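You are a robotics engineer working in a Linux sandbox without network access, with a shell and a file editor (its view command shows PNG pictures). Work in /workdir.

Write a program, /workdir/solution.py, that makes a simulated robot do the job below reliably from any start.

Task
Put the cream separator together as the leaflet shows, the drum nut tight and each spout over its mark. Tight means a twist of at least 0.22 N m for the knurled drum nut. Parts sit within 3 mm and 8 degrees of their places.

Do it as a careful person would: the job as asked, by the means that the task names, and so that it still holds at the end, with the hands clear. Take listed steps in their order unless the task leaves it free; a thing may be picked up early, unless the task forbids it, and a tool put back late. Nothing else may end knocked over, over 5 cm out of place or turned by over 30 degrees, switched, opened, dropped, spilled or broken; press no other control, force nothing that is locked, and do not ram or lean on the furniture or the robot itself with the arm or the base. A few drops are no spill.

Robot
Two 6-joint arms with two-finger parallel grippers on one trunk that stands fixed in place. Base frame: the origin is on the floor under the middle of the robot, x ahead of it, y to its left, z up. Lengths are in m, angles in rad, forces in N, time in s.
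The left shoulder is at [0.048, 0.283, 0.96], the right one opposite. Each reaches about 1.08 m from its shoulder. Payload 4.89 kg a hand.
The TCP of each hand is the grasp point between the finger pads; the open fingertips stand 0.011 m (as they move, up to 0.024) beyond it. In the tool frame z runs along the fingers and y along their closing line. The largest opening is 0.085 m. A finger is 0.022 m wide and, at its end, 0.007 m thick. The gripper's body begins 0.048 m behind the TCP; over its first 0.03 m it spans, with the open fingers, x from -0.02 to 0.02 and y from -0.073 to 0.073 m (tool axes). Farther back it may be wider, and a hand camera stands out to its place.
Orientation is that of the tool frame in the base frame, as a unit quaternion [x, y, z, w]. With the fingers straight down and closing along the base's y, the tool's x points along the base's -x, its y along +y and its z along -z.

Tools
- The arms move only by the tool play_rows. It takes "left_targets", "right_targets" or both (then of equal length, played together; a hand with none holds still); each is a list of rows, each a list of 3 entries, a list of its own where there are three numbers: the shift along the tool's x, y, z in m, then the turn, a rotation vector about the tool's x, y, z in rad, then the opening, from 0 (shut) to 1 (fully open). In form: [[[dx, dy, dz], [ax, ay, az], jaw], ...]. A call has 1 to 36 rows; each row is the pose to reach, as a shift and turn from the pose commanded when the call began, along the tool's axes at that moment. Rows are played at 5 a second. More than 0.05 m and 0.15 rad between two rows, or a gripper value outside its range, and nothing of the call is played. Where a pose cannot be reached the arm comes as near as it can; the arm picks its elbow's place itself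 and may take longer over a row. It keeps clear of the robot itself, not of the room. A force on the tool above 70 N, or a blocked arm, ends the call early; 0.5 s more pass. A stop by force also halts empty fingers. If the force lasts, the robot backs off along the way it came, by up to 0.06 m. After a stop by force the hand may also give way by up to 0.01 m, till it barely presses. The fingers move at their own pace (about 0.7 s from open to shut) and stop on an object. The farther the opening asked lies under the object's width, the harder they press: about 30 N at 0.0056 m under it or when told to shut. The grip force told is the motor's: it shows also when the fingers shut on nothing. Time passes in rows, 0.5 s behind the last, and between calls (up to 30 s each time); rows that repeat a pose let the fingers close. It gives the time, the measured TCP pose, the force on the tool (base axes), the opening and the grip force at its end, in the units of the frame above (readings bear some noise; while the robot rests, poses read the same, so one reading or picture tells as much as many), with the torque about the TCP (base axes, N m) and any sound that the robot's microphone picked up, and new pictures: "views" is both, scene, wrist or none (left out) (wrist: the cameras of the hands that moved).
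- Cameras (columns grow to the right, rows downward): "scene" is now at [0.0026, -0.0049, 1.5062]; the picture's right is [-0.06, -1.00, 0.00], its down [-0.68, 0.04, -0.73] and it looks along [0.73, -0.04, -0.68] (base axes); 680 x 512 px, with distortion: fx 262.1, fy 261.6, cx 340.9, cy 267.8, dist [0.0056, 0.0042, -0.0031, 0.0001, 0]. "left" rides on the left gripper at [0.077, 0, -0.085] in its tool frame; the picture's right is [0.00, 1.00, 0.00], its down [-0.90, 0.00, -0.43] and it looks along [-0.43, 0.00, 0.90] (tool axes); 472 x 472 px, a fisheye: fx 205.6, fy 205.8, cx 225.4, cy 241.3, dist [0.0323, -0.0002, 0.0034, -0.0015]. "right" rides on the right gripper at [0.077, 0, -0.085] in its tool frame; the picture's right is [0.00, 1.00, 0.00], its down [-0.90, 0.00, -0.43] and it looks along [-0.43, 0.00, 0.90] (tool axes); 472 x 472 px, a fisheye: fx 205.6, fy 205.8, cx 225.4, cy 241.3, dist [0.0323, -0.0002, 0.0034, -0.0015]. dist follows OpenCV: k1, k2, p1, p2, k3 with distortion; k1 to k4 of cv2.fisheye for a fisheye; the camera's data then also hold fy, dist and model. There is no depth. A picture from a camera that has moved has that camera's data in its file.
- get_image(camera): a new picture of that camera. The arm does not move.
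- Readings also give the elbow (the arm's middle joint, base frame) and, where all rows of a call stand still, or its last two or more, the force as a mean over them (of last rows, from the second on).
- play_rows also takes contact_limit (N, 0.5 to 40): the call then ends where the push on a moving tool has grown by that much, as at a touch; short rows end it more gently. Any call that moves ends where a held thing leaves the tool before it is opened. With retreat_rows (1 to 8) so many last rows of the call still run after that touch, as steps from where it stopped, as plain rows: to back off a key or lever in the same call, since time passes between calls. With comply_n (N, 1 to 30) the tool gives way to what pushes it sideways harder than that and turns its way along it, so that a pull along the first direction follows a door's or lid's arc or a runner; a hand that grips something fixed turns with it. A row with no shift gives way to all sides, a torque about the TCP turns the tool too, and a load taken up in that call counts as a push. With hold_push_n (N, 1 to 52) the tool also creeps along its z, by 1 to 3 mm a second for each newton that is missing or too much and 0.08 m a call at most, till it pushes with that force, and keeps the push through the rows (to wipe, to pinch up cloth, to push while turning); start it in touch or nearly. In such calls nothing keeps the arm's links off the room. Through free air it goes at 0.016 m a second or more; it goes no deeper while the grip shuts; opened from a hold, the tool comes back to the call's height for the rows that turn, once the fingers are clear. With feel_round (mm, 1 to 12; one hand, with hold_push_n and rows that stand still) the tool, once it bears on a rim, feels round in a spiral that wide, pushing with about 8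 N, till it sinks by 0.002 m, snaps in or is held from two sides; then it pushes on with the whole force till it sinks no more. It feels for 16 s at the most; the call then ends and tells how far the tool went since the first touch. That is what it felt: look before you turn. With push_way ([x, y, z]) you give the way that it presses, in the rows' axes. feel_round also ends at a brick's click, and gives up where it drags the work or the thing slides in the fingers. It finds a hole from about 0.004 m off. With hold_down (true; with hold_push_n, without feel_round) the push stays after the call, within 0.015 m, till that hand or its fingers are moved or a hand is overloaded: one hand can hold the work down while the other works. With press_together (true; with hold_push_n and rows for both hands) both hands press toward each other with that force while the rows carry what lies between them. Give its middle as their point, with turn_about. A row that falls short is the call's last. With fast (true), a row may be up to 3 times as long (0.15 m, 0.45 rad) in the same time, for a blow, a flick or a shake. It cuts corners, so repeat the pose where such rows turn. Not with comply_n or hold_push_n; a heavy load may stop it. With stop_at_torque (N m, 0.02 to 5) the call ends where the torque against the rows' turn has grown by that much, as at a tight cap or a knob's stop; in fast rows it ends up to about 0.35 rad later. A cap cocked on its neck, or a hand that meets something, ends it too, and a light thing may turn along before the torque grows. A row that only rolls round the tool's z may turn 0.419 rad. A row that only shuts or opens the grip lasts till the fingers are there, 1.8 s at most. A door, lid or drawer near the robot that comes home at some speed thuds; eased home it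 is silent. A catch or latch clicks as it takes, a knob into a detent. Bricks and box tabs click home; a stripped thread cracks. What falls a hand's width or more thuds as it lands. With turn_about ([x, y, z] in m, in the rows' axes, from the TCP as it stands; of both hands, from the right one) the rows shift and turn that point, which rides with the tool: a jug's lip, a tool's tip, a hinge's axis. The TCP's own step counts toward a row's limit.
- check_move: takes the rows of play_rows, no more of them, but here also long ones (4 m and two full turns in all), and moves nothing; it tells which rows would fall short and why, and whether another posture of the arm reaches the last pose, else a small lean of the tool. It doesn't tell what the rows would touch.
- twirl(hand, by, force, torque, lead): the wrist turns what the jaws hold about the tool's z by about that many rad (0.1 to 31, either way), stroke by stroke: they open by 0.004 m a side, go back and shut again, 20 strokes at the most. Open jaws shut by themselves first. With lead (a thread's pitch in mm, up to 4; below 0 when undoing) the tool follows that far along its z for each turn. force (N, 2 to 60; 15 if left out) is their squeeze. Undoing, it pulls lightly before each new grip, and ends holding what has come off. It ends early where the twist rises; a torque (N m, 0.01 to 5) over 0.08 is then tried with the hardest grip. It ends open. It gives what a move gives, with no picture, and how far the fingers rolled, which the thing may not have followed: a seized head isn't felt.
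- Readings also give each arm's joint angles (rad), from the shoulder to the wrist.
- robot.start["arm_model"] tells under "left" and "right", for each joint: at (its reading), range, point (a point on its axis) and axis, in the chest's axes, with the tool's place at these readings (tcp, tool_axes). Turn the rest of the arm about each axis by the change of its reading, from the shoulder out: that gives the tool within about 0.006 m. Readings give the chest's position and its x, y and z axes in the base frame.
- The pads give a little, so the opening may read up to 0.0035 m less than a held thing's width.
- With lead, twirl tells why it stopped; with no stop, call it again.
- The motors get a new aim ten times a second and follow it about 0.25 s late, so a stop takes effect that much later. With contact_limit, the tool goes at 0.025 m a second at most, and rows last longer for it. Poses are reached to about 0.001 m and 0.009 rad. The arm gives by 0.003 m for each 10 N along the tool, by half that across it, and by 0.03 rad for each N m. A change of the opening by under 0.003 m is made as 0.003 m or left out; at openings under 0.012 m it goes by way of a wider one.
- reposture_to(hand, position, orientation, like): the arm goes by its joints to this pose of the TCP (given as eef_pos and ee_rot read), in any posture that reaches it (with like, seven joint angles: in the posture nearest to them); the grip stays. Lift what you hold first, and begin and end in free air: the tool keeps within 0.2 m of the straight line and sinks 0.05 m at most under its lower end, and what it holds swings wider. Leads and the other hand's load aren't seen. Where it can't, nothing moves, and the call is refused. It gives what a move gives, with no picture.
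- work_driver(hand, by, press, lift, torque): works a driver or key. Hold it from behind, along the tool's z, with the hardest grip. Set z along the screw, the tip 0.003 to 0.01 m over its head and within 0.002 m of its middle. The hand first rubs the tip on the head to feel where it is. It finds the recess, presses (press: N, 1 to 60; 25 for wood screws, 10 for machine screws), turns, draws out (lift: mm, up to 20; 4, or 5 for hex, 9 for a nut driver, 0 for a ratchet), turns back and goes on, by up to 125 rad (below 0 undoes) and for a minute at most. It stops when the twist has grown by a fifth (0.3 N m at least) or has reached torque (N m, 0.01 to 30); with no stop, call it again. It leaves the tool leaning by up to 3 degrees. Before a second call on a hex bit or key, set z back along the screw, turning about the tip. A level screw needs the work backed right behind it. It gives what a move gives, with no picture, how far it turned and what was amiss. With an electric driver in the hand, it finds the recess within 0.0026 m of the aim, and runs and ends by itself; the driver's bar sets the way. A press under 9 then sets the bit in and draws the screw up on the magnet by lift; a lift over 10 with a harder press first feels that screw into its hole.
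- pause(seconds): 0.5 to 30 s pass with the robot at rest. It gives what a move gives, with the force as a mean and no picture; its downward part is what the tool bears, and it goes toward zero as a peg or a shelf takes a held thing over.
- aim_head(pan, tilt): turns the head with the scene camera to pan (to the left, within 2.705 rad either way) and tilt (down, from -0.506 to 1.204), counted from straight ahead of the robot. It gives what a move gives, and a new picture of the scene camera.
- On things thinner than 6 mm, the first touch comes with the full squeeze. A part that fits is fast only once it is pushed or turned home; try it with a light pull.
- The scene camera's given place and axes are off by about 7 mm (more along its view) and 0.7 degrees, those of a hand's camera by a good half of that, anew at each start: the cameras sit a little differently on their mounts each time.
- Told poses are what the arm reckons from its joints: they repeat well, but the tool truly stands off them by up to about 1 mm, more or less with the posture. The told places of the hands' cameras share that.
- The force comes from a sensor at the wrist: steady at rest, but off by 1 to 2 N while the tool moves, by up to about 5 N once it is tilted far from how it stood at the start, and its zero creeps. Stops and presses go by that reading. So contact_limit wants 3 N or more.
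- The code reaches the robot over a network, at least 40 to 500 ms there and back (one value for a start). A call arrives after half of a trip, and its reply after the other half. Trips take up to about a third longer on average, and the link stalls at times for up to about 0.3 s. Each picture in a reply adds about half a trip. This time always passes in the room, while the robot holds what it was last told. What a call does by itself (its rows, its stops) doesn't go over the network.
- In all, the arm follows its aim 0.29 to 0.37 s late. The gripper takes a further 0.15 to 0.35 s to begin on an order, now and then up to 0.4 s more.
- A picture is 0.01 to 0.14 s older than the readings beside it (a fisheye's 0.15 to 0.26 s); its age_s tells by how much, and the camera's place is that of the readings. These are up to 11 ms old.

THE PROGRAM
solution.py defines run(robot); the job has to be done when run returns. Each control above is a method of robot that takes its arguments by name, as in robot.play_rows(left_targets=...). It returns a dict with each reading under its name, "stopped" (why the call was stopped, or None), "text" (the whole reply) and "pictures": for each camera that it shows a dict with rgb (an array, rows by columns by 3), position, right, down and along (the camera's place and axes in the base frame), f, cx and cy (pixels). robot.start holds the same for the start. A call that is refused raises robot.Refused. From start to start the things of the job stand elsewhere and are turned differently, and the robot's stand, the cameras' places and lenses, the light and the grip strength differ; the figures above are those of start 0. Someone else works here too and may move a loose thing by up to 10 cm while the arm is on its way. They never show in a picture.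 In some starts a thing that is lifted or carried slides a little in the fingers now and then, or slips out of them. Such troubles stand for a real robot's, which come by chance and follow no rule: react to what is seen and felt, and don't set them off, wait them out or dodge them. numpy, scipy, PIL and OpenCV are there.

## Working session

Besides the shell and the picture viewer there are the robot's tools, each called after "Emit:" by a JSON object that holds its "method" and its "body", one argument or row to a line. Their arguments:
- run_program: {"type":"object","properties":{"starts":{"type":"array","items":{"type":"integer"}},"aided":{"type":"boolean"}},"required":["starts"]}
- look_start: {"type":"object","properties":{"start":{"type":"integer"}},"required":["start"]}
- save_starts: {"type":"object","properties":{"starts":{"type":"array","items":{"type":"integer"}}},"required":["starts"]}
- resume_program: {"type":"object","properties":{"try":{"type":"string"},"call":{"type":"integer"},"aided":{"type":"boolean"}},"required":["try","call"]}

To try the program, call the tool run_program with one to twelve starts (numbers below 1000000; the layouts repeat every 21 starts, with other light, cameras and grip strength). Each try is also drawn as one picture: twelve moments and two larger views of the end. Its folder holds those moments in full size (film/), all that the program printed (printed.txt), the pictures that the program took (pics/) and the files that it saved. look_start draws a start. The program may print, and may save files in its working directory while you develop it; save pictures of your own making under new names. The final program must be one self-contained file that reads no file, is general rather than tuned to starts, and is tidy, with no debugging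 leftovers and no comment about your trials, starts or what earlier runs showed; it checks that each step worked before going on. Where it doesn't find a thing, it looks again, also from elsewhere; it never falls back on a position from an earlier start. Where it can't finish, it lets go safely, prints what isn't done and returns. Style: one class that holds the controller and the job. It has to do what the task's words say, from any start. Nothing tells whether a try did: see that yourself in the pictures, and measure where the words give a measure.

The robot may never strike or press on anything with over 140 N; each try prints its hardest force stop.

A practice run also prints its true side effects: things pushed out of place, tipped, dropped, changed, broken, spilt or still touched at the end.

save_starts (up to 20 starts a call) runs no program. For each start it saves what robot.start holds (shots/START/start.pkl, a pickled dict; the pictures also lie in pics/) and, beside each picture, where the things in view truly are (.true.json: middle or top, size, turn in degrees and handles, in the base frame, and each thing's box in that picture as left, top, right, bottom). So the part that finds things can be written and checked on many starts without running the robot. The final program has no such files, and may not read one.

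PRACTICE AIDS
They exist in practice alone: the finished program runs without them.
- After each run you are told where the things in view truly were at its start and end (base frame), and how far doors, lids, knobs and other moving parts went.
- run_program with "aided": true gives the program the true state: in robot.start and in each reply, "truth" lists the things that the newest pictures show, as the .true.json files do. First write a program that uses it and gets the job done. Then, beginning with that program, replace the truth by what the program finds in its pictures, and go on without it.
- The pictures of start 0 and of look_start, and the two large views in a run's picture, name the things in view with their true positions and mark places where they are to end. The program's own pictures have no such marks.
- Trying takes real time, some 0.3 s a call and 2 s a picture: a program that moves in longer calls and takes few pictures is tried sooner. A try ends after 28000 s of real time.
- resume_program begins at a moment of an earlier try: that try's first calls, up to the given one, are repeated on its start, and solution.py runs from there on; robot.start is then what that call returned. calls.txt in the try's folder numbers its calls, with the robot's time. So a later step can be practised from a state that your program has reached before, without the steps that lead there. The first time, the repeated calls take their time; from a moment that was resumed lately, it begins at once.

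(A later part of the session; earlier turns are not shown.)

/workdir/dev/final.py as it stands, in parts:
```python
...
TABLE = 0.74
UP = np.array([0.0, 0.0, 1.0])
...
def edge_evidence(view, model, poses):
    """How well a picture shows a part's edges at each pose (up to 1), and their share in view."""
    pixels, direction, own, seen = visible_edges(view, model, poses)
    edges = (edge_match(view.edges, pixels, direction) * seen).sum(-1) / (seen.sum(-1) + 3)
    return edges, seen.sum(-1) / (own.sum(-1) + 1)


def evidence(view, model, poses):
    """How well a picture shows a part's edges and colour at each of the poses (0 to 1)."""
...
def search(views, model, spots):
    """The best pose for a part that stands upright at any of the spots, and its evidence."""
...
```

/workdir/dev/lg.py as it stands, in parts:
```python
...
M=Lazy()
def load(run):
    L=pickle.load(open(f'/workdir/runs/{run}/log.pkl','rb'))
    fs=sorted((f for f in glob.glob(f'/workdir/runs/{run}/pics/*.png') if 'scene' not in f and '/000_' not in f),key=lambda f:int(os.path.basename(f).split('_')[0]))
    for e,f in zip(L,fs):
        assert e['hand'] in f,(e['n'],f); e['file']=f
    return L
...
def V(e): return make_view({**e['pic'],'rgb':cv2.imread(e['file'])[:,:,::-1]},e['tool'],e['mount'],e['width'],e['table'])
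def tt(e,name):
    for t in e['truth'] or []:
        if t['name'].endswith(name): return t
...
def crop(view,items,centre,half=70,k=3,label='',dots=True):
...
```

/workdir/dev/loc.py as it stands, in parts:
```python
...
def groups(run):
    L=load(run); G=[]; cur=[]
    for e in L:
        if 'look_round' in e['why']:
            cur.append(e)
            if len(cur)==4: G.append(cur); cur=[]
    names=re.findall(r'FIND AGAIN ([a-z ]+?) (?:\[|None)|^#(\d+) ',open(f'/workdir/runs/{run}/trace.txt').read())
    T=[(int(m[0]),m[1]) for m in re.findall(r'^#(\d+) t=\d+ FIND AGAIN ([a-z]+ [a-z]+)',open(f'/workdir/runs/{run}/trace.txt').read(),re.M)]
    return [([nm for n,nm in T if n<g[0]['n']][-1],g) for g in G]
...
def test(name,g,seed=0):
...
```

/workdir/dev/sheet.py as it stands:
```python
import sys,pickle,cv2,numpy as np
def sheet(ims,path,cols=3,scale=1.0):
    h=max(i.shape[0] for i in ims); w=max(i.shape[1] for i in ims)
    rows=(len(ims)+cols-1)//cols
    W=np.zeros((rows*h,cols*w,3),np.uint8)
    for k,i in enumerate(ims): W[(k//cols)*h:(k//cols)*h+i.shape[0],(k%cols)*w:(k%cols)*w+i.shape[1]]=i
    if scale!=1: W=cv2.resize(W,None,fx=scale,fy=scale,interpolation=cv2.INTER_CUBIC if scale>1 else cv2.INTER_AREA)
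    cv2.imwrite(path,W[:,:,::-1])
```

```bash
cd /workdir; python dev/sum.py 019 | cut -c1-560
```

```text
019_start0 seated 8 easy 4
  #108 disc stack r33 z176: <.40 38,-17,138/152 T28,-22,74/150> r1w66l120^37 <.49 -152,-2,0/0 ok> put l0w28l0^0 OK
  #209 drum hood r146 z81: <.63 71,82,59/180 T72,83,0/180> l2w3l176^4 <.41 80,195,46/116 T72,170,-33/116> put l1w42l104^12 <.47 80,166,0/0 ok> put l0w42l0^0 OK
019_start1 seated 11 easy 3
  #104 disc stack r11 z176: <.34 -15,8,115/80 T-35,21,70/80> l0w28l40^39 !is not where it was <.21 -15,8,115/79 T-35,21,70/80> <.07 233,270,31/16 T-35,21,70/80> <.04 309,-670,38/122 T-35,21,70/80> <.07 237,265,23/10 T-35,21,70/80> l0w28l40^39 OK
  #376 cream spout r18 z173: <.04 -25,48,179/48 T164,281,0/180> <.60 137,214,30/180 T164,281,0/180> l3w22l160^20 <.63 131,321,29/180 T59,321,0/180> put l1w22l136^44 <.60 -20,265,0/0 ok> put l0w22l0^0 OK
  #760 tank tap r220 z56: <.39 -136,-284,6/85 T-114,-246,-11/84> r0w26l72^13 !does not seem to sit in <.41 0,-1,192/1 ok> OK
019_start2 seated 4 easy 2
  #227 drum nut r129 z58: <.53 -52,108,14/178 T?> l0w36l0^0 !does not go down to its put l0w36l0^0 !does not go down to its <.62 -108,111,14/179 T?> put l0w36l0^0 !does not go down to its put l0w36l0^0 !does not go down to its put l0w36l0^0 !does not go down to its put l0w36l0^0 !does not go down to its put l0w36l0^0 !does not go down to its put l0w36l0^0 !does not go down to its <.61 70,142,0/1 T69,141,0/180> put l0w36l0^0 !does not go down to its put l0w36l0^0 !does not go down to its put l0w36l0^0 !does not go d LOST
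019_start3 seated 11 easy 2
  #178 milk spout r89 z178: <.03 25,-45,205/132 T-203,-161,0/180> <.58 -159,-217,29/180 T-203,-161,0/180> r1w22l136^44 <.61 -139,-161,0/0 ok> put r0w22l0^0 OK
  #513 tank tap r9 z253: <.32 52,3,198/85 T12,22,183/84> <.02 -65,80,6/60 T12,22,183/84> <.02 -139,324,6/86 T12,22,183/84> l2w26l88^15 <.39 -123,157,7/85 T-78,167,-13/84> put l0w26l64^21 !does not seem to sit in <.43 2,0,193/1 ok> OK
019_start4 seated 4 easy 1
  #43 !is not where it was <.62 164,-50,1/0 ok> r0w20l16^16 OK
  #220 drum nut r53 z164: <.53 -102,66,-1/3 T?> r0w36l0^0 !does not go down to its put r0w36l0^0 !does not go down to its put r0w36l0^0 !does not go down to its put r0w36l0^0 !does not go down to its put r0w36l0^0 !does not go down to its put r0w36l0^0 !does not go down to its put r0w36l0^0 !does not go down to its put r0w36l0^0 !has not come tight <.55 -1,0,143/4 T0,1,142/180> r0w36l0^0 !has not come tight <.44 -1,0,143/4 T0,0,142/180> r0w36l0^0 !has not come tight <.48 0,1,143/4 T0,1,142/180> r0w36l0^0 !has not c LOST
019_start5 seated 11 easy 4
  #459 tank tap r104 z280: <.16 65,-119,90/179 T79,-115,-12/84> <.33 37,-133,8/85 T79,-115,-12/84> <.05 -118,-40,74/39 T79,-115,-12/84> <.10 46,-119,92/175 T79,-115,-12/84> r2w11l88^15 <.35 4,-152,6/84 T46,-169,-12/84> put r0w26l72^12 !does not seem to sit in <.39 2,0,193/0 ok> OK
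019_start6 seated 10 easy 6
  #276 drum nut r149 z42: <.57 53,155,14/180 T53,156,0/0> l0w36l0^0 OK
  #609 !is not where it was <.24 -156,-338,4/84 T-189,-306,-10/85> <.24 -156,-338,4/84 T-189,-306,-10/85> <.03 -167,252,6/86 T-189,-306,-10/85> <.03 -67,-46,257/65 T-189,-306,-10/85> <.02 -142,-54,108/58 T-189,-306,-10/85> r0w26l64^20 !is not where it was <.15 -156,-338,5/84 T-189,-306,-10/85> <.15 -157,-339,5/84 T-189,-306,-10/85> <.03 -230,258,3/82 T-189,-306,-10/85> <.03 -81,-102,132/74 T-189,-306,-10/85> <.03 -139,-22,8/84 T-189,-306,-10/85> <.02 -227,444,6/85 T-189,-306,-10/85> !is not to be seen <.02 -152,449 LOST
019_start7 seated 12 easy 3
  #265 cream spout r39 z178: <.07 5,37,187/135 T105,306,0/180> <.63 75,240,29/180 T105,306,0/180> r0w22l0^0 OK
  #410 !has moved <.66 132,320,29/180 T60,320,0/180> l1w22l136^44 !has moved <.65 132,320,29/180 T60,320,0/180> l1w22l136^44 !has moved <.66 132,320,29/180 T60,320,0/180> l1w22l136^44 l1w22l136^44 <.62 -47,323,0/0 ok> put l0w22l0^0 OK
  #750 tank tap r59 z269: <.32 3,53,196/84 T-13,11,181/85> <.03 -152,-330,8/85 T-13,11,181/85> <.04 -230,-396,6/81 T-13,11,181/85> l2w26l96^12 <.35 115,169,5/84 T70,169,-10/85> put l0w26l64^20 OK
019_start8 seated 11 easy 4
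  #587 tank tap r288 z22: <.38 10,-332,6/84 T26,-290,-13/84> r0w26l64^20 !does not seem to sit in <.42 1,0,192/1 ok> OK
019_start9 seated 11 easy 2
  #402 supply tank r32 z207: <.50 -3,-16,182/10 T-3,-23,161/10> r0w20l8^18 OK
  #474 tank tap r292 z22: <.39 -55,-375,6/84 T-35,-335,-9/84> r0w26l64^20 !does not seem to sit in <.36 2,0,193/0 ok> OK
019_start10 seated 7 easy 1
  #55 drum bottom r35 z129: <.10 -151,106,79/178 T-201,98,-50/122> <.22 -169,106,47/123 T-201,98,-50/122> <.07 -46,-654,48/90 T-201,98,-50/122> <.06 -101,-233,56/54 T-201,98,-50/122> <.19 268,-243,46/87 T-201,98,-50/122> l1w20l104^19 <.52 -81,154,1/0 ok> put l0w20l0^0 l0w20l0^0 OK
  #275 drum hood r144 z120: <.40 131,-99,46/116 T155,-89,-29/116> r2w3l136^20 <.36 -11,-382,45/116 T5,-361,-27/116> put r1w42l112^4 <.35 -111,-518,0/0 ok> put r0w42l0^0 OK
  #492 cream spout r90 z178: <.17 -24,121,70/38 T-4,163,-5/41> <.16 -14,148,33/176 T-4,163,-5/41> <.04 268,126,48/25 T-4,163,-5/41> <.20 -29,118,77/49 T-4,163,-5/41> <.21 -14,156,-1/0 T-4,163,-5/41> l1w42l0^0 !is not where it was <.20 -15,140,40/37 T-8,164,-7/42> <.04 399,-62,32/178 T-8,164,-7/42> <.18 -27,150,79/135 T-8,164,-7/42> <.12 9,100,63/90 T-8,164,-7/42> l1w42l40^4 !has moved <.19 -15,140,41/39 T-8,164,-7/42 OK
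  #1252 PUSH <.56 17,179,1/1 ok> l0w22l16^16 !does not seem to sit in <.10 0,0,123/1 T0,2,100/0> <.07 -38,-56,60/87 T0,2,100/0> <.12 -21,-72,175/129 T0,2,100/0> <.08 -90,-92,58/76 T0,2,100/0> <.10 -36,-59,62/89 T0,2,100/0> <.05 0,0,121/1 T0,2,100/0> !is not to be seen <.11 -68,-55,62/86 T0,2,100/0> <.10 -100,-80,67/103 T0,2,100/0> <.13 -21,-74,178/137 T0,2,100/0> <.11 0,-1,123/1 T0,2,100/0> <.05 0,-2,122/1 T0,2,100/0> <.10 -77,-98,62/83 T0,2,100/0> <.05 0,0,120/1 T0,2,100/0> !is not to be seen <.10 -47,-42,61/88 T0 LOST
019_start11 seated 11 easy 3
  #479 tank tap r378 z22: <.40 -30,-422,6/84 T-14,-380,-11/84> r0w26l64^20 !does not seem to sit in <.44 0,-1,194/1 ok> OK
```

```bash
cd /workdir; grep -n -A32 "DROP drum nut" runs/019_start2/trace.txt | cut -c1-210
```

```text
101:#227 t=478 DROP drum nut 14/22 [-21.5 127.4  57.8] tilt 0.0 yaw -40
102-#228 t=479 FAILED the drum nut was dropped
103-#228 t=479 RECOVER the drum nut was dropped
104-#229 t=481   jaw 62 -> 61.9 grip 0.1 F [-0.5 -0.5 -0.5]
105-#230 t=483 FIND AGAIN drum nut [0.8 0.1 0.9]
106-#242 t=507   locate drum nut 0.53 [-51.7 107.8  14.3] tilt 177.9 yaw 135  30.3s
107-#242 t=507 FOUND drum nut [-52.2 107.9   0. ] tilt 0.0 yaw -45 
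108-#242 t=507 PLAN drum nut left value 0.98 detour 0 w 36 lean 0 world 0   [-52.2 107.9   0. ] tilt 0.0 yaw -45 0.6s
109-#245 t=524   sight drum nut ev 0.53 edge 0.69 [-51.5 107.7   0. ] tilt 0.0 yaw -45 
110-#247 t=526   sight drum nut ev 0.44 edge 0.72 [-52.  107.8   0. ] tilt 0.0 yaw -45 
111-#248 t=529   guarded False off goal [0.5 0.  0.9] F [-0.1 -0.4  2. ]
112-#249 t=532   jaw 0 -> 34.7 grip 31.7 F [-0.3 -0.7  5.7]
113-#252 t=534   load drum nut 0.75 0.61 0.61 kept at [-52.5 108.5  22.4] tilt 0.2 yaw -45 true [-52.6 107.9  22. ] tilt 180 yaw -197.0
114-#254 t=538   load drum nut 0.75 0.57 0.57 kept at [  0.1   1.2 166.3] tilt 0.0 yaw -40 true [  0.4   0.9 166. ] tilt 180 yaw -192.0
115-#257 t=540   load drum nut 0.75 0.52 0.52 kept at [  0.3   1.4 159.7] tilt 0.1 yaw -40 true [  0.4   0.9 159. ] tilt 180 yaw -192.0
116-#258 t=542   weight -0.6 [  1.    1.  188.1] tilt 179.6 yaw 155
117-#260 t=546   guarded True off goal [-0.3 -0.1  5. ] F [-0.5 -0.7  0.7]
118-#263 t=554   weight -0.0 [  0.3   0.4 174. ] tilt 179.3 yaw 41
119-#266 t=560   load drum nut 0.75 0.35 0.56 SLID [-0.  -0.   2.4  0.  -0.  -0. ] at [ -0.3   1.5 160.4] tilt 0.1 yaw -40 true [ -0.6   0.9 160. ] tilt 180 yaw -190.0
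120-#270 t=565   load drum nut 0.75 0.57 0.57 kept at [ -0.1   1.7 160.3] tilt 0.0 yaw -40 true [ -0.6   0.9 160. ] tilt 180 yaw -190.0
121-#271 t=566   weight -0.1 [  0.6   1.2 186.4] tilt 179.6 yaw 155
122-#273 t=571   guarded True off goal [-0.   0.1  5.1] F [-0.3 -0.3  0.9]
123-#276 t=578   weight -0.1 [  0.3   0.6 172.2] tilt 179.5 yaw 40
124-#279 t=585   load drum nut 0.75 0.53 0.53 kept at [  0.3   1.4 158.6] tilt 0.2 yaw -41 true [  0.4   0.9 159. ] tilt 180 yaw -190.0
125-#282 t=588   load drum nut 0.75 0.53 0.62 SLID [-0.1 -0.   1.7 -0.3  1.2 -0. ] at [  1.3   1.3 161.2] tilt 0.3 yaw -40 true [  1.4   0.9 159. ] tilt 180 yaw -190.0
126-#284 t=589   load drum nut 0.75 0.54 0.54 kept at [  1.4   1.5 159.9] tilt 0.3 yaw -40 true [  1.4   0.9 158. ] tilt 180 yaw -190.0
127-#285 t=591   weight 0.1 [  2.    1.  184.3] tilt 179.4 yaw 155
128-#287 t=594   guarded True off goal [ 0.4  0.1 18.5] F [-0.3 -0.6  1.1]
129-#290 t=602   weight 0.3 [  2.1   1.2 184.2] tilt 179.5 yaw 41
130-#293 t=608   load drum nut 0.75 0.64 0.64 kept at [  0.7   1.9 163.7] tilt 0.8 yaw -41 true [  0.4   1.9 162. ] tilt 180 yaw -190.0
131-#297 t=612   load drum nut 0.75 0.56 0.56 kept at [ -2.1   1.6 160.5] tilt 0.2 yaw -40 true [ -1.6   0.9 159. ] tilt 180 yaw -190.0
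132-#298 t=614   weight -0.0 [ -1.3   1.1 184.8] tilt 179.8 yaw 155
133-#300 t=618   guarded True off goal [0.1 0.2 6.8] F [-0.4 -0.8  0.6]
```

```bash
cd /workdir; export OMP_NUM_THREADS=1; cat > /tmp/t.py <<'E'
exec(open('dev/lg.py').read())
rows=[]
for run in ('019_start2','019_start4'):
    L=load(run); ims=[]
    es=[e for e in L if 'drum nut' in e['poses'] and e['poses']['drum nut'][2,3]<TABLE+0.003 and e['why'].startswith('grasp') and np.linalg.norm(e['tool'][:3,3]-e['poses']['drum nut'][:3,3])<0.1][:4]
    for e in es:
        t=tt(e,'drum nut'); ims.append(crop(V(e),[],e['poses']['drum nut'][:3,3]+0.007*UP,half=40,k=4,label=f"{e['n']} {t and t['tilt']}"))
    rows.append(np.hstack(ims))
cv2.imwrite('dev/o.png',np.vstack(rows)[:,:,::-1])
E
timeout 500 python /tmp/t.py
```

```text
(no output)
```

View /workdir/dev/o.png

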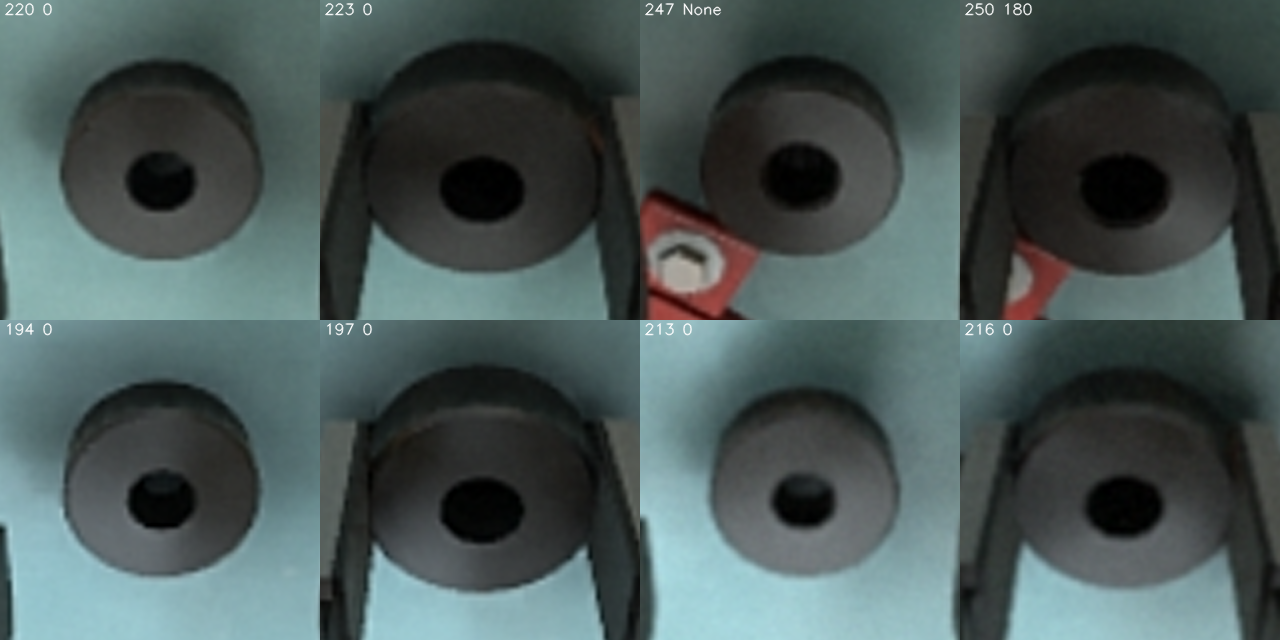

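```bash
cd /workdir; grep -n -E "INSPECT|sits|SEATED|FAILED|PLAN|PUSH|TIGHT|FOUND|guarded True|SET DOWN" runs/019_start10/trace.txt | awk -F'[# ]' '$2>=490 && $2<=1330' | cut -d: -f2- | cut -c1-190
```

```text
#493 t=1255 FAILED the cream spout was dropped
#588 t=1505 FOUND cream spout [-14.  155.5   0. ] tilt 0.0 yaw -111 true [ -3.8 163.1  -5. ] tilt 41 yaw -110.0
#601 t=1544   sits milk spout True edge [67.6 59.3 67.7 56.5 90.  86.9 77.7 82.8] [-0.5  0.8  0.4 -2.2  3.3 -5.3] true [ -0.5  -0.9 100. ] tilt 0 yaw -229.0
#601 t=1544 INSPECT 6 6 milk spout 0.45 1.5 0 yaw -229.0
#601 t=1544 PLAN cream spout left value -3.40 detour 1 w 42 lean 0 world 0 radial handicap [-14.  155.5   0. ] tilt 0.0 yaw -111 1.0s
#605 t=1558 FAILED the cream spout is not where it was
#685 t=1756 FOUND cream spout [-14.6 139.6  40.3] tilt 36.9 yaw -94 true [ -7.8 163.8  -7. ] tilt 42 yaw -100.0
#698 t=1795   sits milk spout True edge [64.8 57.1 67.1 59.7 89.4 85.8 80.4 82.4] [-0.8  0.5  0.2 -4.6  0.5 -4. ] true [  0.   -0.4 100. ] tilt 0 yaw -228.0
#698 t=1795 INSPECT 6 6 milk spout 0.45 1.5 0 yaw -228.0
#698 t=1795 PLAN cream spout left value -3.59 detour 1 w 42 lean 40 world 4 radial handicap [-14.6 139.6  40.3] tilt 36.9 yaw -94 0.9s
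#704 t=1811 FAILED the cream spout has moved
#784 t=2008 FOUND cream spout [-18.2 127.8  63.6] tilt 43.3 yaw -96 true [ -7.8 163.8  -7. ] tilt 42 yaw -100.0
#797 t=2047   sits milk spout True edge [67.1 58.6 61.8 55.5 88.6 87.  80.1 81.7] [-0.9  0.6  0.3 -2.1  5.6 -3.9] true [  0.   -0.4 100. ] tilt 0 yaw -228.0
#797 t=2047 INSPECT 6 6 milk spout 0.43 2.2 0 yaw -228.0
#797 t=2047 PLAN cream spout left value 0.09 detour 0 w 22 lean 24 world 20   [-18.2 127.8  63.6] tilt 43.3 yaw -96 0.7s
#801 t=2060 FAILED the cream spout is not where it was
#894 t=2296 FOUND cream spout [-14.8 139.8  41.5] tilt 39.8 yaw -95 true [ -7.8 163.8  -7. ] tilt 42 yaw -100.0
#907 t=2336   sits milk spout True edge [69.1 56.1 67.  59.7 90.  86.2 79.3 83.4] [-0.7  0.4  0.4 -3.   0.3 -3.8] true [  0.   -0.4 100. ] tilt 0 yaw -228.0
#907 t=2336 INSPECT 6 6 milk spout 0.43 1.5 0 yaw -228.0
#907 t=2336 PLAN cream spout left value -3.66 detour 1 w 42 lean 40 world 3 radial handicap [-14.8 139.8  41.5] tilt 39.8 yaw -95 0.8s
#915 t=2354 FAILED the cream spout has moved
#1021 t=2617 FAILED the cream spout is not to be seen
#1102 t=2842 FOUND cream spout [-13.9 139.3  40. ] tilt 38.0 yaw -101 true [ -7.8 163.8  -7. ] tilt 42 yaw -100.0
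#1114 t=2866   sits milk spout True edge [63.7 51.8 67.7 58.8 89.4 86.2 80.  82.1] [-0.9  0.5  0.5 -3.   6.7 -1.7] true [  0.   -0.4 100. ] tilt 0 yaw -228.0
#1114 t=2866 INSPECT 6 6 milk spout 0.47 2.2 0 yaw -228.0
#1114 t=2866 PLAN cream spout left value -3.73 detour 1 w 42 lean 40 world 5 radial handicap [-13.9 139.3  40. ] tilt 38.0 yaw -101 0.9s
#1122 t=2889 FAILED the cream spout is not between the fingers
#1202 t=3085 FOUND cream spout [ -9.5 160.6  30.7] tilt 176.2 yaw -118 true [  3.9 167.5  -6. ] tilt 39 yaw -120.0
#1215 t=3125   sits milk spout True edge [65.6 56.5 63.2 53.7 90.  85.1 78.8 84.4] [ 0.3  0.7  0.5 -0.1  1.  11.3] true [ -0.6  -0.1 100. ] tilt 0 yaw -225.0
#1215 t=3125 INSPECT 6 5
#1215 t=3125 PLAN milk spout left value 1.24 detour 0 w 22 lean 0 world 0   [  0.   0. 100.] tilt 0.0 yaw 135 0.7s
#1236 t=3167   guarded True off goal [0.5 0.2 5.2] F [-0.2 -1.7  0. ]
#1239 t=3171 SEATED milk spout true [  1.1  -0.3 100. ] tilt 0 yaw -230.0
#1252 t=3202   sits milk spout True edge [69.5 66.8 64.8 60.6 89.8 86.9 79.9 82.1] [-1.1 -0.1  0.5 -1.6 -1.7 -5. ] true [  1.1  -0.3 100. ] tilt 0 yaw -230.0
#1252 t=3202 INSPECT 6 6 milk spout 0.59 -0.8 0 yaw -230.0
#1252 t=3202 NOPLAN cream spout [ -9.5 160.6  30.7] tilt 176.2 yaw -118
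#1252 t=3202 PUSH cream spout
#1270 t=3251 FOUND cream spout [ 16.8 179.3   0. ] tilt 0.0 yaw -125 true [ 16.6 179.8   0. ] tilt 1 yaw -125.0
#1270 t=3251 PLAN cream spout left value 1.00 detour 0 w 22 lean 16 world 16   [ 16.8 179.3   0. ] tilt 0.0 yaw -125 0.9s
#1291 t=3308   sits cream spout False edge [38.5 99.3] [  0.8  -0.1  -1.9  -0.2 -23.9   3. ] true [ -0.5   1.5 100. ] tilt 0 yaw -131.0
#1291 t=3308 FAILED the cream spout does not seem to sit in its place
```

```bash
cd /workdir; export OMP_NUM_THREADS=1; cat > /tmp/t.py <<'E'
__name__='x'
exec(open('dev/loc.py').read())
G=groups('019_start6')
name,g=[x for x in G if x[0]=='tank tap' and x[1][0]['n']>609][0]
views,poses,scores=test(name,g)
row=[crop(v,[(M[name],poses[0])],(poses[0]@(0,0,0.045,1))[:3],half=75,k=2) for v in views]
for v in views: print(edge_evidence(v,M[name],poses[0]),evidence(v,M[name],poses[0]))
L=load('019_start10'); es=[e for e in L if 'look_round' in e['why'] and e['n']>492][:4]
row2=[crop(V(e),[],e['poses']['housing'][:3,3]+(0,0.08,0.05),half=150,k=1) for e in es]
cv2.imwrite('dev/o.png',np.vstack([np.hstack(row),np.hstack(row2)])[:,:,::-1])
E
timeout 500 python /tmp/t.py; grep -E "sight tank tap" runs/019_start6/trace.txt | cut -c1-170
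```

```text
624 tank tap true (array([-189., -306.,   10.]), 85, 46) good 0.42 bad 0.16 [-186. -308.   21.] 66 8s
(np.float64(0.4135306266212536), np.float64(0.8409090909090909)) 0.36420991405325304
(np.float64(0.4736413196703845), np.float64(0.7294117647058823)) 0.39395312290983603
(np.float64(0.21583904517569388), np.float64(0.7931034482758621)) 0.1810718506750536
(np.float64(0.5659417723340943), np.float64(0.7904761904761904)) 0.4925746131321599
#609 t=1477   sight tank tap ev 0.31 edge 0.39 [-156.9 -338.7    4.7] tilt 84.1 yaw 135 true [-189.2 -306.1  -10. ] tilt 85 yaw -245.0
#719 t=1767   sight tank tap ev 0.28 edge 0.35 [-156.3 -338.3    4.3] tilt 84.0 yaw 135 true [-189.2 -306.1  -10. ] tilt 85 yaw -245.0
```

View /workdir/dev/o.png

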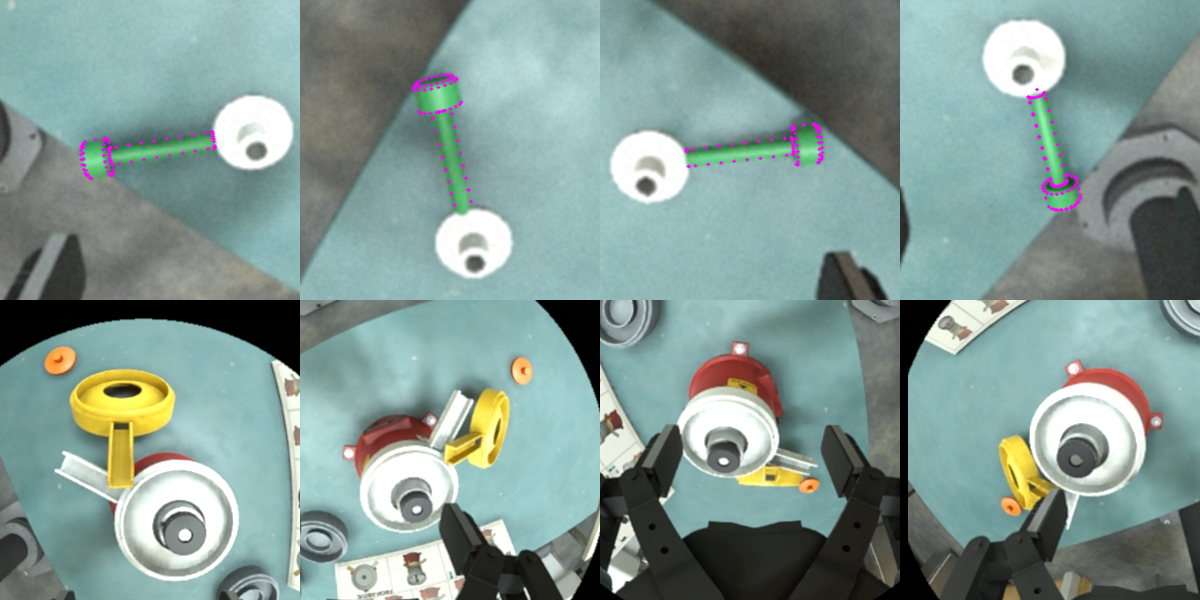

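```bash
cd /workdir; python - <<'E'
import glob,re,numpy as np
good=[];bad=[];tw=[];short=[];ch=[]
for f in glob.glob('runs/01[2-9]_start*/trace.txt'):
    L=open(f).read().split('\n'); lastnut=False
    for i,l in enumerate(L):
        m=re.search(r'sight (\w+ \w+) ev (\S+) edge (\S+) \[(.*?)\] tilt (\S+) yaw \S+ (?:true \[(.*?)\] tilt (\S+))?',l)
        if m:
            ev,ed=float(m[2]),float(m[3])
            if ev<0.12 or ed<0.45: bad.append((m[1],ev,ed,m[4],m[5],m[6],m[7]))
        if 'weight' in l and 'guarded' in L[i+2]+L[i+1] and '019_start2' not in f and '019_start4' not in f:
            g=[x for x in L[i+1:i+3] if 'guarded' in x][0]; short.append(float(re.search(r'\[(.*?)\]',g)[1].split()[2])-5)
        m=re.search(r'twirl.*rose to the torque.*?\[(.*?)\] tilt',l)
        if m and re.match(r'#\d+ t=',l): tw.append((float(m[1].split()[2]),sum(bool(re.match(r'#\d+ t=\d+ +twirl',x)) for x in L[i-8:i+1])))
        if 'INSPECT' in l: ch+=[float(x) for x in re.findall(r'spout (0\.\d+) ',l)]
for b in sorted(bad,key=lambda b:b[1]+b[2])[-22:]: print(b)
print(np.sort(short).round(0)); print(np.percentile([t[0] for t in tw],[0,50,100]),np.bincount([t[1] for t in tw])); print(len(ch),np.percentile(ch,[0,1,5,50]))
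E
grep -E "t=[0-9]+ +twirl|weight" runs/019_start4/trace.txt | sed -n '95,106p' | cut -c1-200; grep -E "t=[0-9]+ +twirl|weight" runs/019_start5/trace.txt | cut -c1-220
```

```text
('drum nut', 0.15, 0.18, '-128.  -218.4   37.2', '54.2', '-28.1  24.3  93. ', '49')
('float chamber', 0.18, 0.22, '  49.6 -135.9   34.8', '169.6', '  55.5 -139.9    0. ', '0')
('drum nut', 0.18, 0.25, '-132.  -217.7   37.6', '54.5', '-28.1  24.3  93. ', '49')
('float chamber', 0.22, 0.27, '  57.4 -136.3   33.4', '167.3', '  55.5 -139.9    0. ', '0')
('float chamber', 0.21, 0.3, '  57.3 -136.    37.7', '172.1', '  55.5 -139.9    0. ', '0')
('disc stack', 0.12, 0.4, '-15.2   8.5 115.1', '79.5', '-34.7  21.3  70. ', '80')
('disc stack', 0.12, 0.41, '-16.    9.1 115.1', '79.2', '-34.7  21.3  70. ', '80')
('milk spout', 0.22, 0.35, '-214.7 -121.3   29.1', '179.4', '-208.1  -50.     0. ', '180')
('disc stack', 0.17, 0.42, '-16.    9.3 115.1', '79.2', '-34.7  21.3  70. ', '80')
('milk spout', 0.27, 0.33, '-216.6 -126.7    0. ', '0.0', '-208.1  -50.     0. ', '180')
('tank tap', 0.28, 0.35, '-156.3 -338.3    4.3', '84.0', '-189.2 -306.1  -10. ', '85')
('milk spout', 0.23, 0.41, '-209.2 -114.6   29.6', '179.5', '-215.4  -44.     0. ', '180')
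('disc stack', 0.21, 0.44, ' 38.2 -16.8 138.5', '151.7', ' 27.9 -21.9  74. ', '150')
('drum hood', 0.26, 0.42, ' 1.5  2.7 98.8', '2.6', ' 1.8  4.1 85. ', '17')
('tank tap', 0.31, 0.39, '-156.9 -338.7    4.7', '84.1', '-189.2 -306.1  -10. ', '85')
('milk spout', 0.26, 0.44, '-209.7 -113.8   29.6', '179.5', '-215.4  -44.     0. ', '180')
('drum nut', 0.29, 0.41, '  87.9 -195.9   48. ', '60.6', ' -0.    0.2 144. ', '0')
('drum hood', 0.28, 0.43, ' 1.6  3.  98.8', '2.6', ' 1.8  4.1 85. ', '17')
('drum nut', 0.27, 0.44, '  87.3 -196.4   48. ', '60.6', ' -0.    0.2 144. ', '0')
('tank tap', 0.29, 0.44, '-122.1  156.5    6.9', '84.7', '-78.5 166.6 -13. ', '84')
('tank tap', 0.32, 0.44, '-136.2 -284.     5.7', '84.6', '-113.7 -245.7  -11. ', '84')
('tank tap', 0.34, 0.44, '  10.3 -331.4    5.5', '84.1', '  25.9 -289.9  -13. ', '84')
[-0. -0.  0.  0.  9.  9.  9. 10. 10. 10. 10. 10. 10. 10. 10. 10. 10. 10.
 10. 10. 10. 10. 10. 10. 10. 10. 10. 10. 10. 10. 10. 11. 11. 11. 11. 11.
 11. 11.]
[168.1 170.6 174.4] [ 0  0  0 37]
308 [0.17  0.24  0.33  0.545]
#974 t=1734   weight -0.2 [ -0.3  -0.4 171.7] tilt 179.4 yaw 76
#982 t=1746   weight 0.8 [  0.9  -0.4 185.6] tilt 179.3 yaw -169
#987 t=1756   weight 0.7 [  1.2   0.1 184.3] tilt 179.6 yaw 76
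#995 t=1767   weight -0.1 [ -1.9  -1.  184.8] tilt 179.2 yaw -170
#1000 t=1779   weight 0.4 [ -1.   -0.6 171.9] tilt 179.3 yaw 76
#1008 t=1791   weight 0.2 [ -0.1   0.6 185.5] tilt 179.3 yaw -170
#1013 t=1802   weight 0.1 [  0.2  -0.1 171.6] tilt 179.3 yaw 76
#1021 t=1813   weight 0.9 [  0.1  -1.4 185.5] tilt 179.4 yaw -170
#1026 t=1824   weight 0.5 [ -0.1  -2.  183.5] tilt 179.4 yaw 76
#1034 t=1835   weight -0.1 [ -0.9  -0.2 185. ] tilt 179.5 yaw -170
#1039 t=1846   weight 0.3 [ -0.4  -0.5 171.6] tilt 179.3 yaw 76
#1050 t=1863   weight -0.4 [-140.6   59.2   39.6] tilt 179.8 yaw -180
#229 t=464   weight 0.1 [  0.6   1.6 185.5] tilt 179.7 yaw 160
#234 t=475   weight 4.4 [  0.3   1.4 179.2] tilt 179.5 yaw 45
#236 t=542   twirl {'by': 20, 'torque': 0.33, 'lead': 1.7} None [ -0.3   1.8 175. ] tilt 179.8 yaw 15 T [  0. -20. -20.]
#237 t=608   twirl {'by': 20, 'torque': 0.33, 'lead': 1.7} None [  1.1   1.9 171.2] tilt 179.5 yaw 15 T [-10. -30. -30.]
#238 t=647   twirl {'by': 20, 'torque': 0.33, 'lead': 1.7} the twist at the wrist rose to the torque asked for [  1.1   1.5 171.1] tilt 179.6 yaw 155 T [ 10. -20. -10.]
```

```bash
cd /workdir; for f in runs/01[2-9]_start*/trace.txt; do case $f in *019_start2/*|*019_start4/*) continue;; esac; grep -A2 -E "t=[0-9]+ +weight" $f | grep -E "guarded.* [45]\.[0-9 ]\] F" | sed "s#^#$f #" | cut -c1-120; done; grep -B3 -A3 -i -E "70 N|force on the tool|above" runs/019_start4/trace.txt | cut -c1-260 | head -12;  grep -E "t=[0-9]+ +twirl" runs/019_start4/trace.txt | head -4 | cut -c1-200
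```

```text
runs/013_start13/trace.txt #144 t=295   guarded True off goal [ 0.2 -0.1  5. ] F [ 0.1 -0.5  0.2]
runs/013_start4/trace.txt #151 t=285   guarded True off goal [0.1 0.  5.3] F [ 0.2 -0.4  0.2]
runs/013_start6/trace.txt #172 t=356   guarded True off goal [ 0.9 -0.   4.7] F [ 1.2 -0.4  0.9]
runs/019_start6/trace.txt #263 t=569   guarded True off goal [0.3 0.2 4.9] F [0.9 0.  1.8]
#1070 t=1889   load drum nut 0.77 0.58 0.58 kept at [  0.    0.5 160. ] tilt 0.2 yaw -90 true [  0.6  -0.4 160. ] tilt 180 yaw -211.0
#1071 t=1891   weight -0.2 [  0.4   0.3 185.8] tilt 179.5 yaw -165
#1073 t=1894   guarded True off goal [-0.1  0.3 15.9] F [-0.8  0.4 -0.5]
   #1074 play_rows  ['stopped in row 10 (right hand): the force on the tool passed its limit at 70 N (the readings are from after the stop); the commanded pose is now the measured one']
#1077 t=1900   weight -0.8 [  0.6   0.3 175.3] tilt 179.4 yaw 146
#1080 t=1904   load drum nut 0.77 0.23 0.53 SLID [-0.  -0.   1.9  0.   0.   0. ] at [  0.1   0.9 166.2] tilt 0.4 yaw -90 true [ -1.4   0.6 167. ] tilt 176 yaw -209.0
#1083 t=1907   load drum nut 0.77 0.46 0.51 SLID [-0.  -0.   0.9  0.   0.   0. ] at [  0.3   0.1 161.3] tilt 0.1 yaw -90 true [ -1.4  -0.4 161. ] tilt 176 yaw -209.0
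#1093 t=1987   twirl {'by': 20, 'torque': 0.33, 'lead': 1.7} None [ -0.8   1.4 167.3] tilt 179.1 yaw 40 T [-70. -60. -20.]
#1094 t=2051   twirl {'by': 20, 'torque': 0.33, 'lead': 1.7} None [ -1.3   1.1 170. ] tilt 179.5 yaw 40 T [-120. -120.    0.]
#1095 t=2116   twirl {'by': 20, 'torque': 0.33, 'lead': 1.7} None [ -0.4   0.8 171.8] tilt 179.8 yaw 39 T [-50. -80. -20.]
#1096 t=2180   twirl {'by': 20, 'torque': 0.33, 'lead': 1.7} None [ -0.5   0.6 171.9] tilt 179.1 yaw 39 T [ -50. -160.    0.]
```

```bash
cd /workdir; for a in "013_start13 144" "013_start4 151" "013_start6 172" "019_start6 263"; do set -- $a; echo == $1; grep -A9 -B2 -E "^#$2 t=.*guarded" runs/$1/trace.txt | cut -c1-170; done 2>&1 | grep -v "^--" | head -52
```

```text
== 013_start13
#141 t=289   load drum nut 0.76 0.61 0.61 kept at [-49.9 268.7  15.2] tilt 0.1 yaw -0 true [-50.2 268.8  15. ] tilt 0 yaw 74.0
#142 t=291   weight 0.5 [-49.4 268.7  41. ] tilt 179.9 yaw -180
#144 t=295   guarded True off goal [ 0.2 -0.1  5. ] F [ 0.1 -0.5  0.2]
#145 t=297   jaw 50 -> 50.0 grip 0.0 F [ 0.3 -0.6 -0.2]
#146 t=299 SET DOWN drum nut [-50.2 268.8   0. ] tilt 0.0 yaw 0
#146 t=299 PLAN drum nut right value 0.61 detour 0 w 36 lean 0 world 0   [-50.2 268.8   0. ] tilt 0.0 yaw 0 0.4s
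#150 t=313   sight drum nut ev 0.60 edge 0.76 [-50.4 269.2   0. ] tilt 0.0 yaw 0 true [-50.2 268.8   0. ] tilt 0 yaw 74.0
#154 t=318   sight drum nut ev 0.57 edge 0.74 [-50.5 269.2   0. ] tilt 0.0 yaw -0 true [-50.2 268.8   0. ] tilt 0 yaw 74.0
#155 t=321   guarded False off goal [ 0.   0.2 -0.5] F [1.1 0.3 0.2]
#156 t=323   jaw 0 -> 34.9 grip 36.7 F [1.3 0.2 0.3]
#159 t=325   load drum nut 0.76 0.58 0.58 kept at [-50.8 269.8  25.2] tilt 0.1 yaw -0 true [-50.2 268.8  25. ] tilt 0 yaw 75.0
#161 t=331   load drum nut 0.76 0.60 0.60 kept at [  1.1   0.8 167.1] tilt 0.4 yaw -30 true [  0.8  -0.2 167. ] tilt 1 yaw 45.0
== 013_start4
#148 t=280   load drum nut 0.79 0.65 0.65 kept at [-80.3 300.1  14.9] tilt 0.1 yaw -0 true [-80.3 299.6  15. ] tilt 0 yaw -132.0
#149 t=282   weight 0.1 [-79.4 299.9  41.4] tilt 179.5 yaw 180
#151 t=285   guarded True off goal [0.1 0.  5.3] F [ 0.2 -0.4  0.2]
#152 t=287   jaw 50 -> 50.1 grip 0.1 F [ 0.1 -0.1  0.3]
#153 t=289 SET DOWN drum nut [-80.3 299.6   0. ] tilt 0.0 yaw 0
#153 t=289 PLAN drum nut right value 0.64 detour 0 w 36 lean 0 world 0   [-80.3 299.6   0. ] tilt 0.0 yaw 0 0.2s
#157 t=301   sight drum nut ev 0.57 edge 0.74 [-79.7 299.9   0. ] tilt 0.0 yaw 0 true [-80.3 299.6   0. ] tilt 0 yaw -132.0
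#160 t=304   sight drum nut ev 0.54 edge 0.72 [-79.7 299.9   0. ] tilt 0.0 yaw -0 true [-80.3 299.6   0. ] tilt 0 yaw -132.0
#161 t=307   guarded False off goal [-0.1  0.5  0.1] F [-0.3  0.7  1.1]
#162 t=309   jaw 0 -> 35.3 grip 39.2 F [-0.1  0.5  0.7]
#165 t=311   load drum nut 0.76 0.60 0.60 kept at [-79.8 300.   24.8] tilt 0.2 yaw -0 true [-80.3 299.6  25. ] tilt 0 yaw -132.0
#167 t=317   load drum nut 0.76 0.66 0.66 kept at [  0.1   0.7 167.7] tilt 0.4 yaw -30 true [ -0.3   0.6 168. ] tilt 1 yaw -162.0
== 013_start6
#169 t=350   load drum nut 0.86 0.86 0.86 kept at [ 69.4 159.8  14.8] tilt 0.3 yaw 15 true [ 65.7 160.   15. ] tilt 1 yaw -263.0
#170 t=352   weight -1.1 [ 58.7 159.7  41.8] tilt 147.7 yaw -179
#172 t=356   guarded True off goal [ 0.9 -0.   4.7] F [ 1.2 -0.4  0.9]
#173 t=358   jaw 50 -> 49.8 grip 0.1 F [ 1.2 -0.7  0.6]
#174 t=360 SET DOWN drum nut [ 69.7 160.    0. ] tilt 0.0 yaw 15
#174 t=360 PLAN drum nut left value 1.06 detour 0 w 36 lean 0 world 0   [ 69.7 160.    0. ] tilt 0.0 yaw 15 0.5s
#177 t=364   sight drum nut ev 0.51 edge 0.71 [ 67.6 159.7   0. ] tilt 0.0 yaw 15 true [ 66.7 160.    0. ] tilt 0 yaw -263.0
#179 t=366   sight drum nut ev 0.29 edge 0.69 [ 67.7 159.6   0. ] tilt 0.0 yaw 15 true [ 66.7 160.    0. ] tilt 0 yaw -263.0
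#180 t=369   guarded False off goal [-0.2  0.1 -0. ] F [ 0.3 -0.1 -0.2]
#181 t=371   jaw 0 -> 35.7 grip 23.4 F [0.3 0.  0.1]
#184 t=374   load drum nut 0.77 0.62 0.62 kept at [ 68.3 159.8  24.9] tilt 0.2 yaw 15 true [ 67.7 160.   25. ] tilt 0 yaw -263.0
#186 t=378   load drum nut 0.77 0.56 0.56 kept at [  0.2  -0.9 166.1] tilt 0.4 yaw 20 true [ -0.3  -1.  166. ] tilt 0 yaw -258.0
== 019_start6
#260 t=563   load drum nut 0.86 0.83 0.83 kept at [ 69.6 160.   14.5] tilt 0.3 yaw 15 true [ 66.8 159.9  14. ] tilt 0 yaw -263.0
#261 t=565   weight -0.8 [ 60.3 160.2  41.9] tilt 148.0 yaw -180
#263 t=569   guarded True off goal [0.3 0.2 4.9] F [0.9 0.  1.8]
#264 t=571   jaw 50 -> 49.8 grip 0.1 F [ 0.9 -0.1  1.8]
#265 t=573 SET DOWN drum nut [ 69.8 159.9   0. ] tilt 0.0 yaw 15
#265 t=573 PLAN drum nut left value 1.05 detour 0 w 36 lean 0 world 0   [ 69.8 159.9   0. ] tilt 0.0 yaw 15 0.6s
#268 t=577   sight drum nut ev 0.48 edge 0.70 [ 67.6 159.9   0. ] tilt 0.0 yaw 15 true [ 66.8 159.9   0. ] tilt 0 yaw -263.0
#270 t=579   sight drum nut ev 0.33 edge 0.70 [ 67.4 160.    0. ] tilt 0.0 yaw 15 true [ 66.8 159.9   0. ] tilt 0 yaw -263.0
#271 t=582   guarded False off goal [ 0.1 -0.3 -0.1] F [ 0.4 -0.2  0.7]
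#272 t=585   jaw 0 -> 35.7 grip 23.4 F [ 0.3 -0.1  0.8]
#275 t=587   load drum nut 0.77 0.63 0.63 kept at [ 67.3 159.6  24.9] tilt 0.2 yaw 15 true [ 66.8 159.9  25. ] tilt 0 yaw -263.0
#276 t=590 DROP drum nut 2/10 [ 42.7 142.9  41.9] tilt 0.2 yaw 10
```

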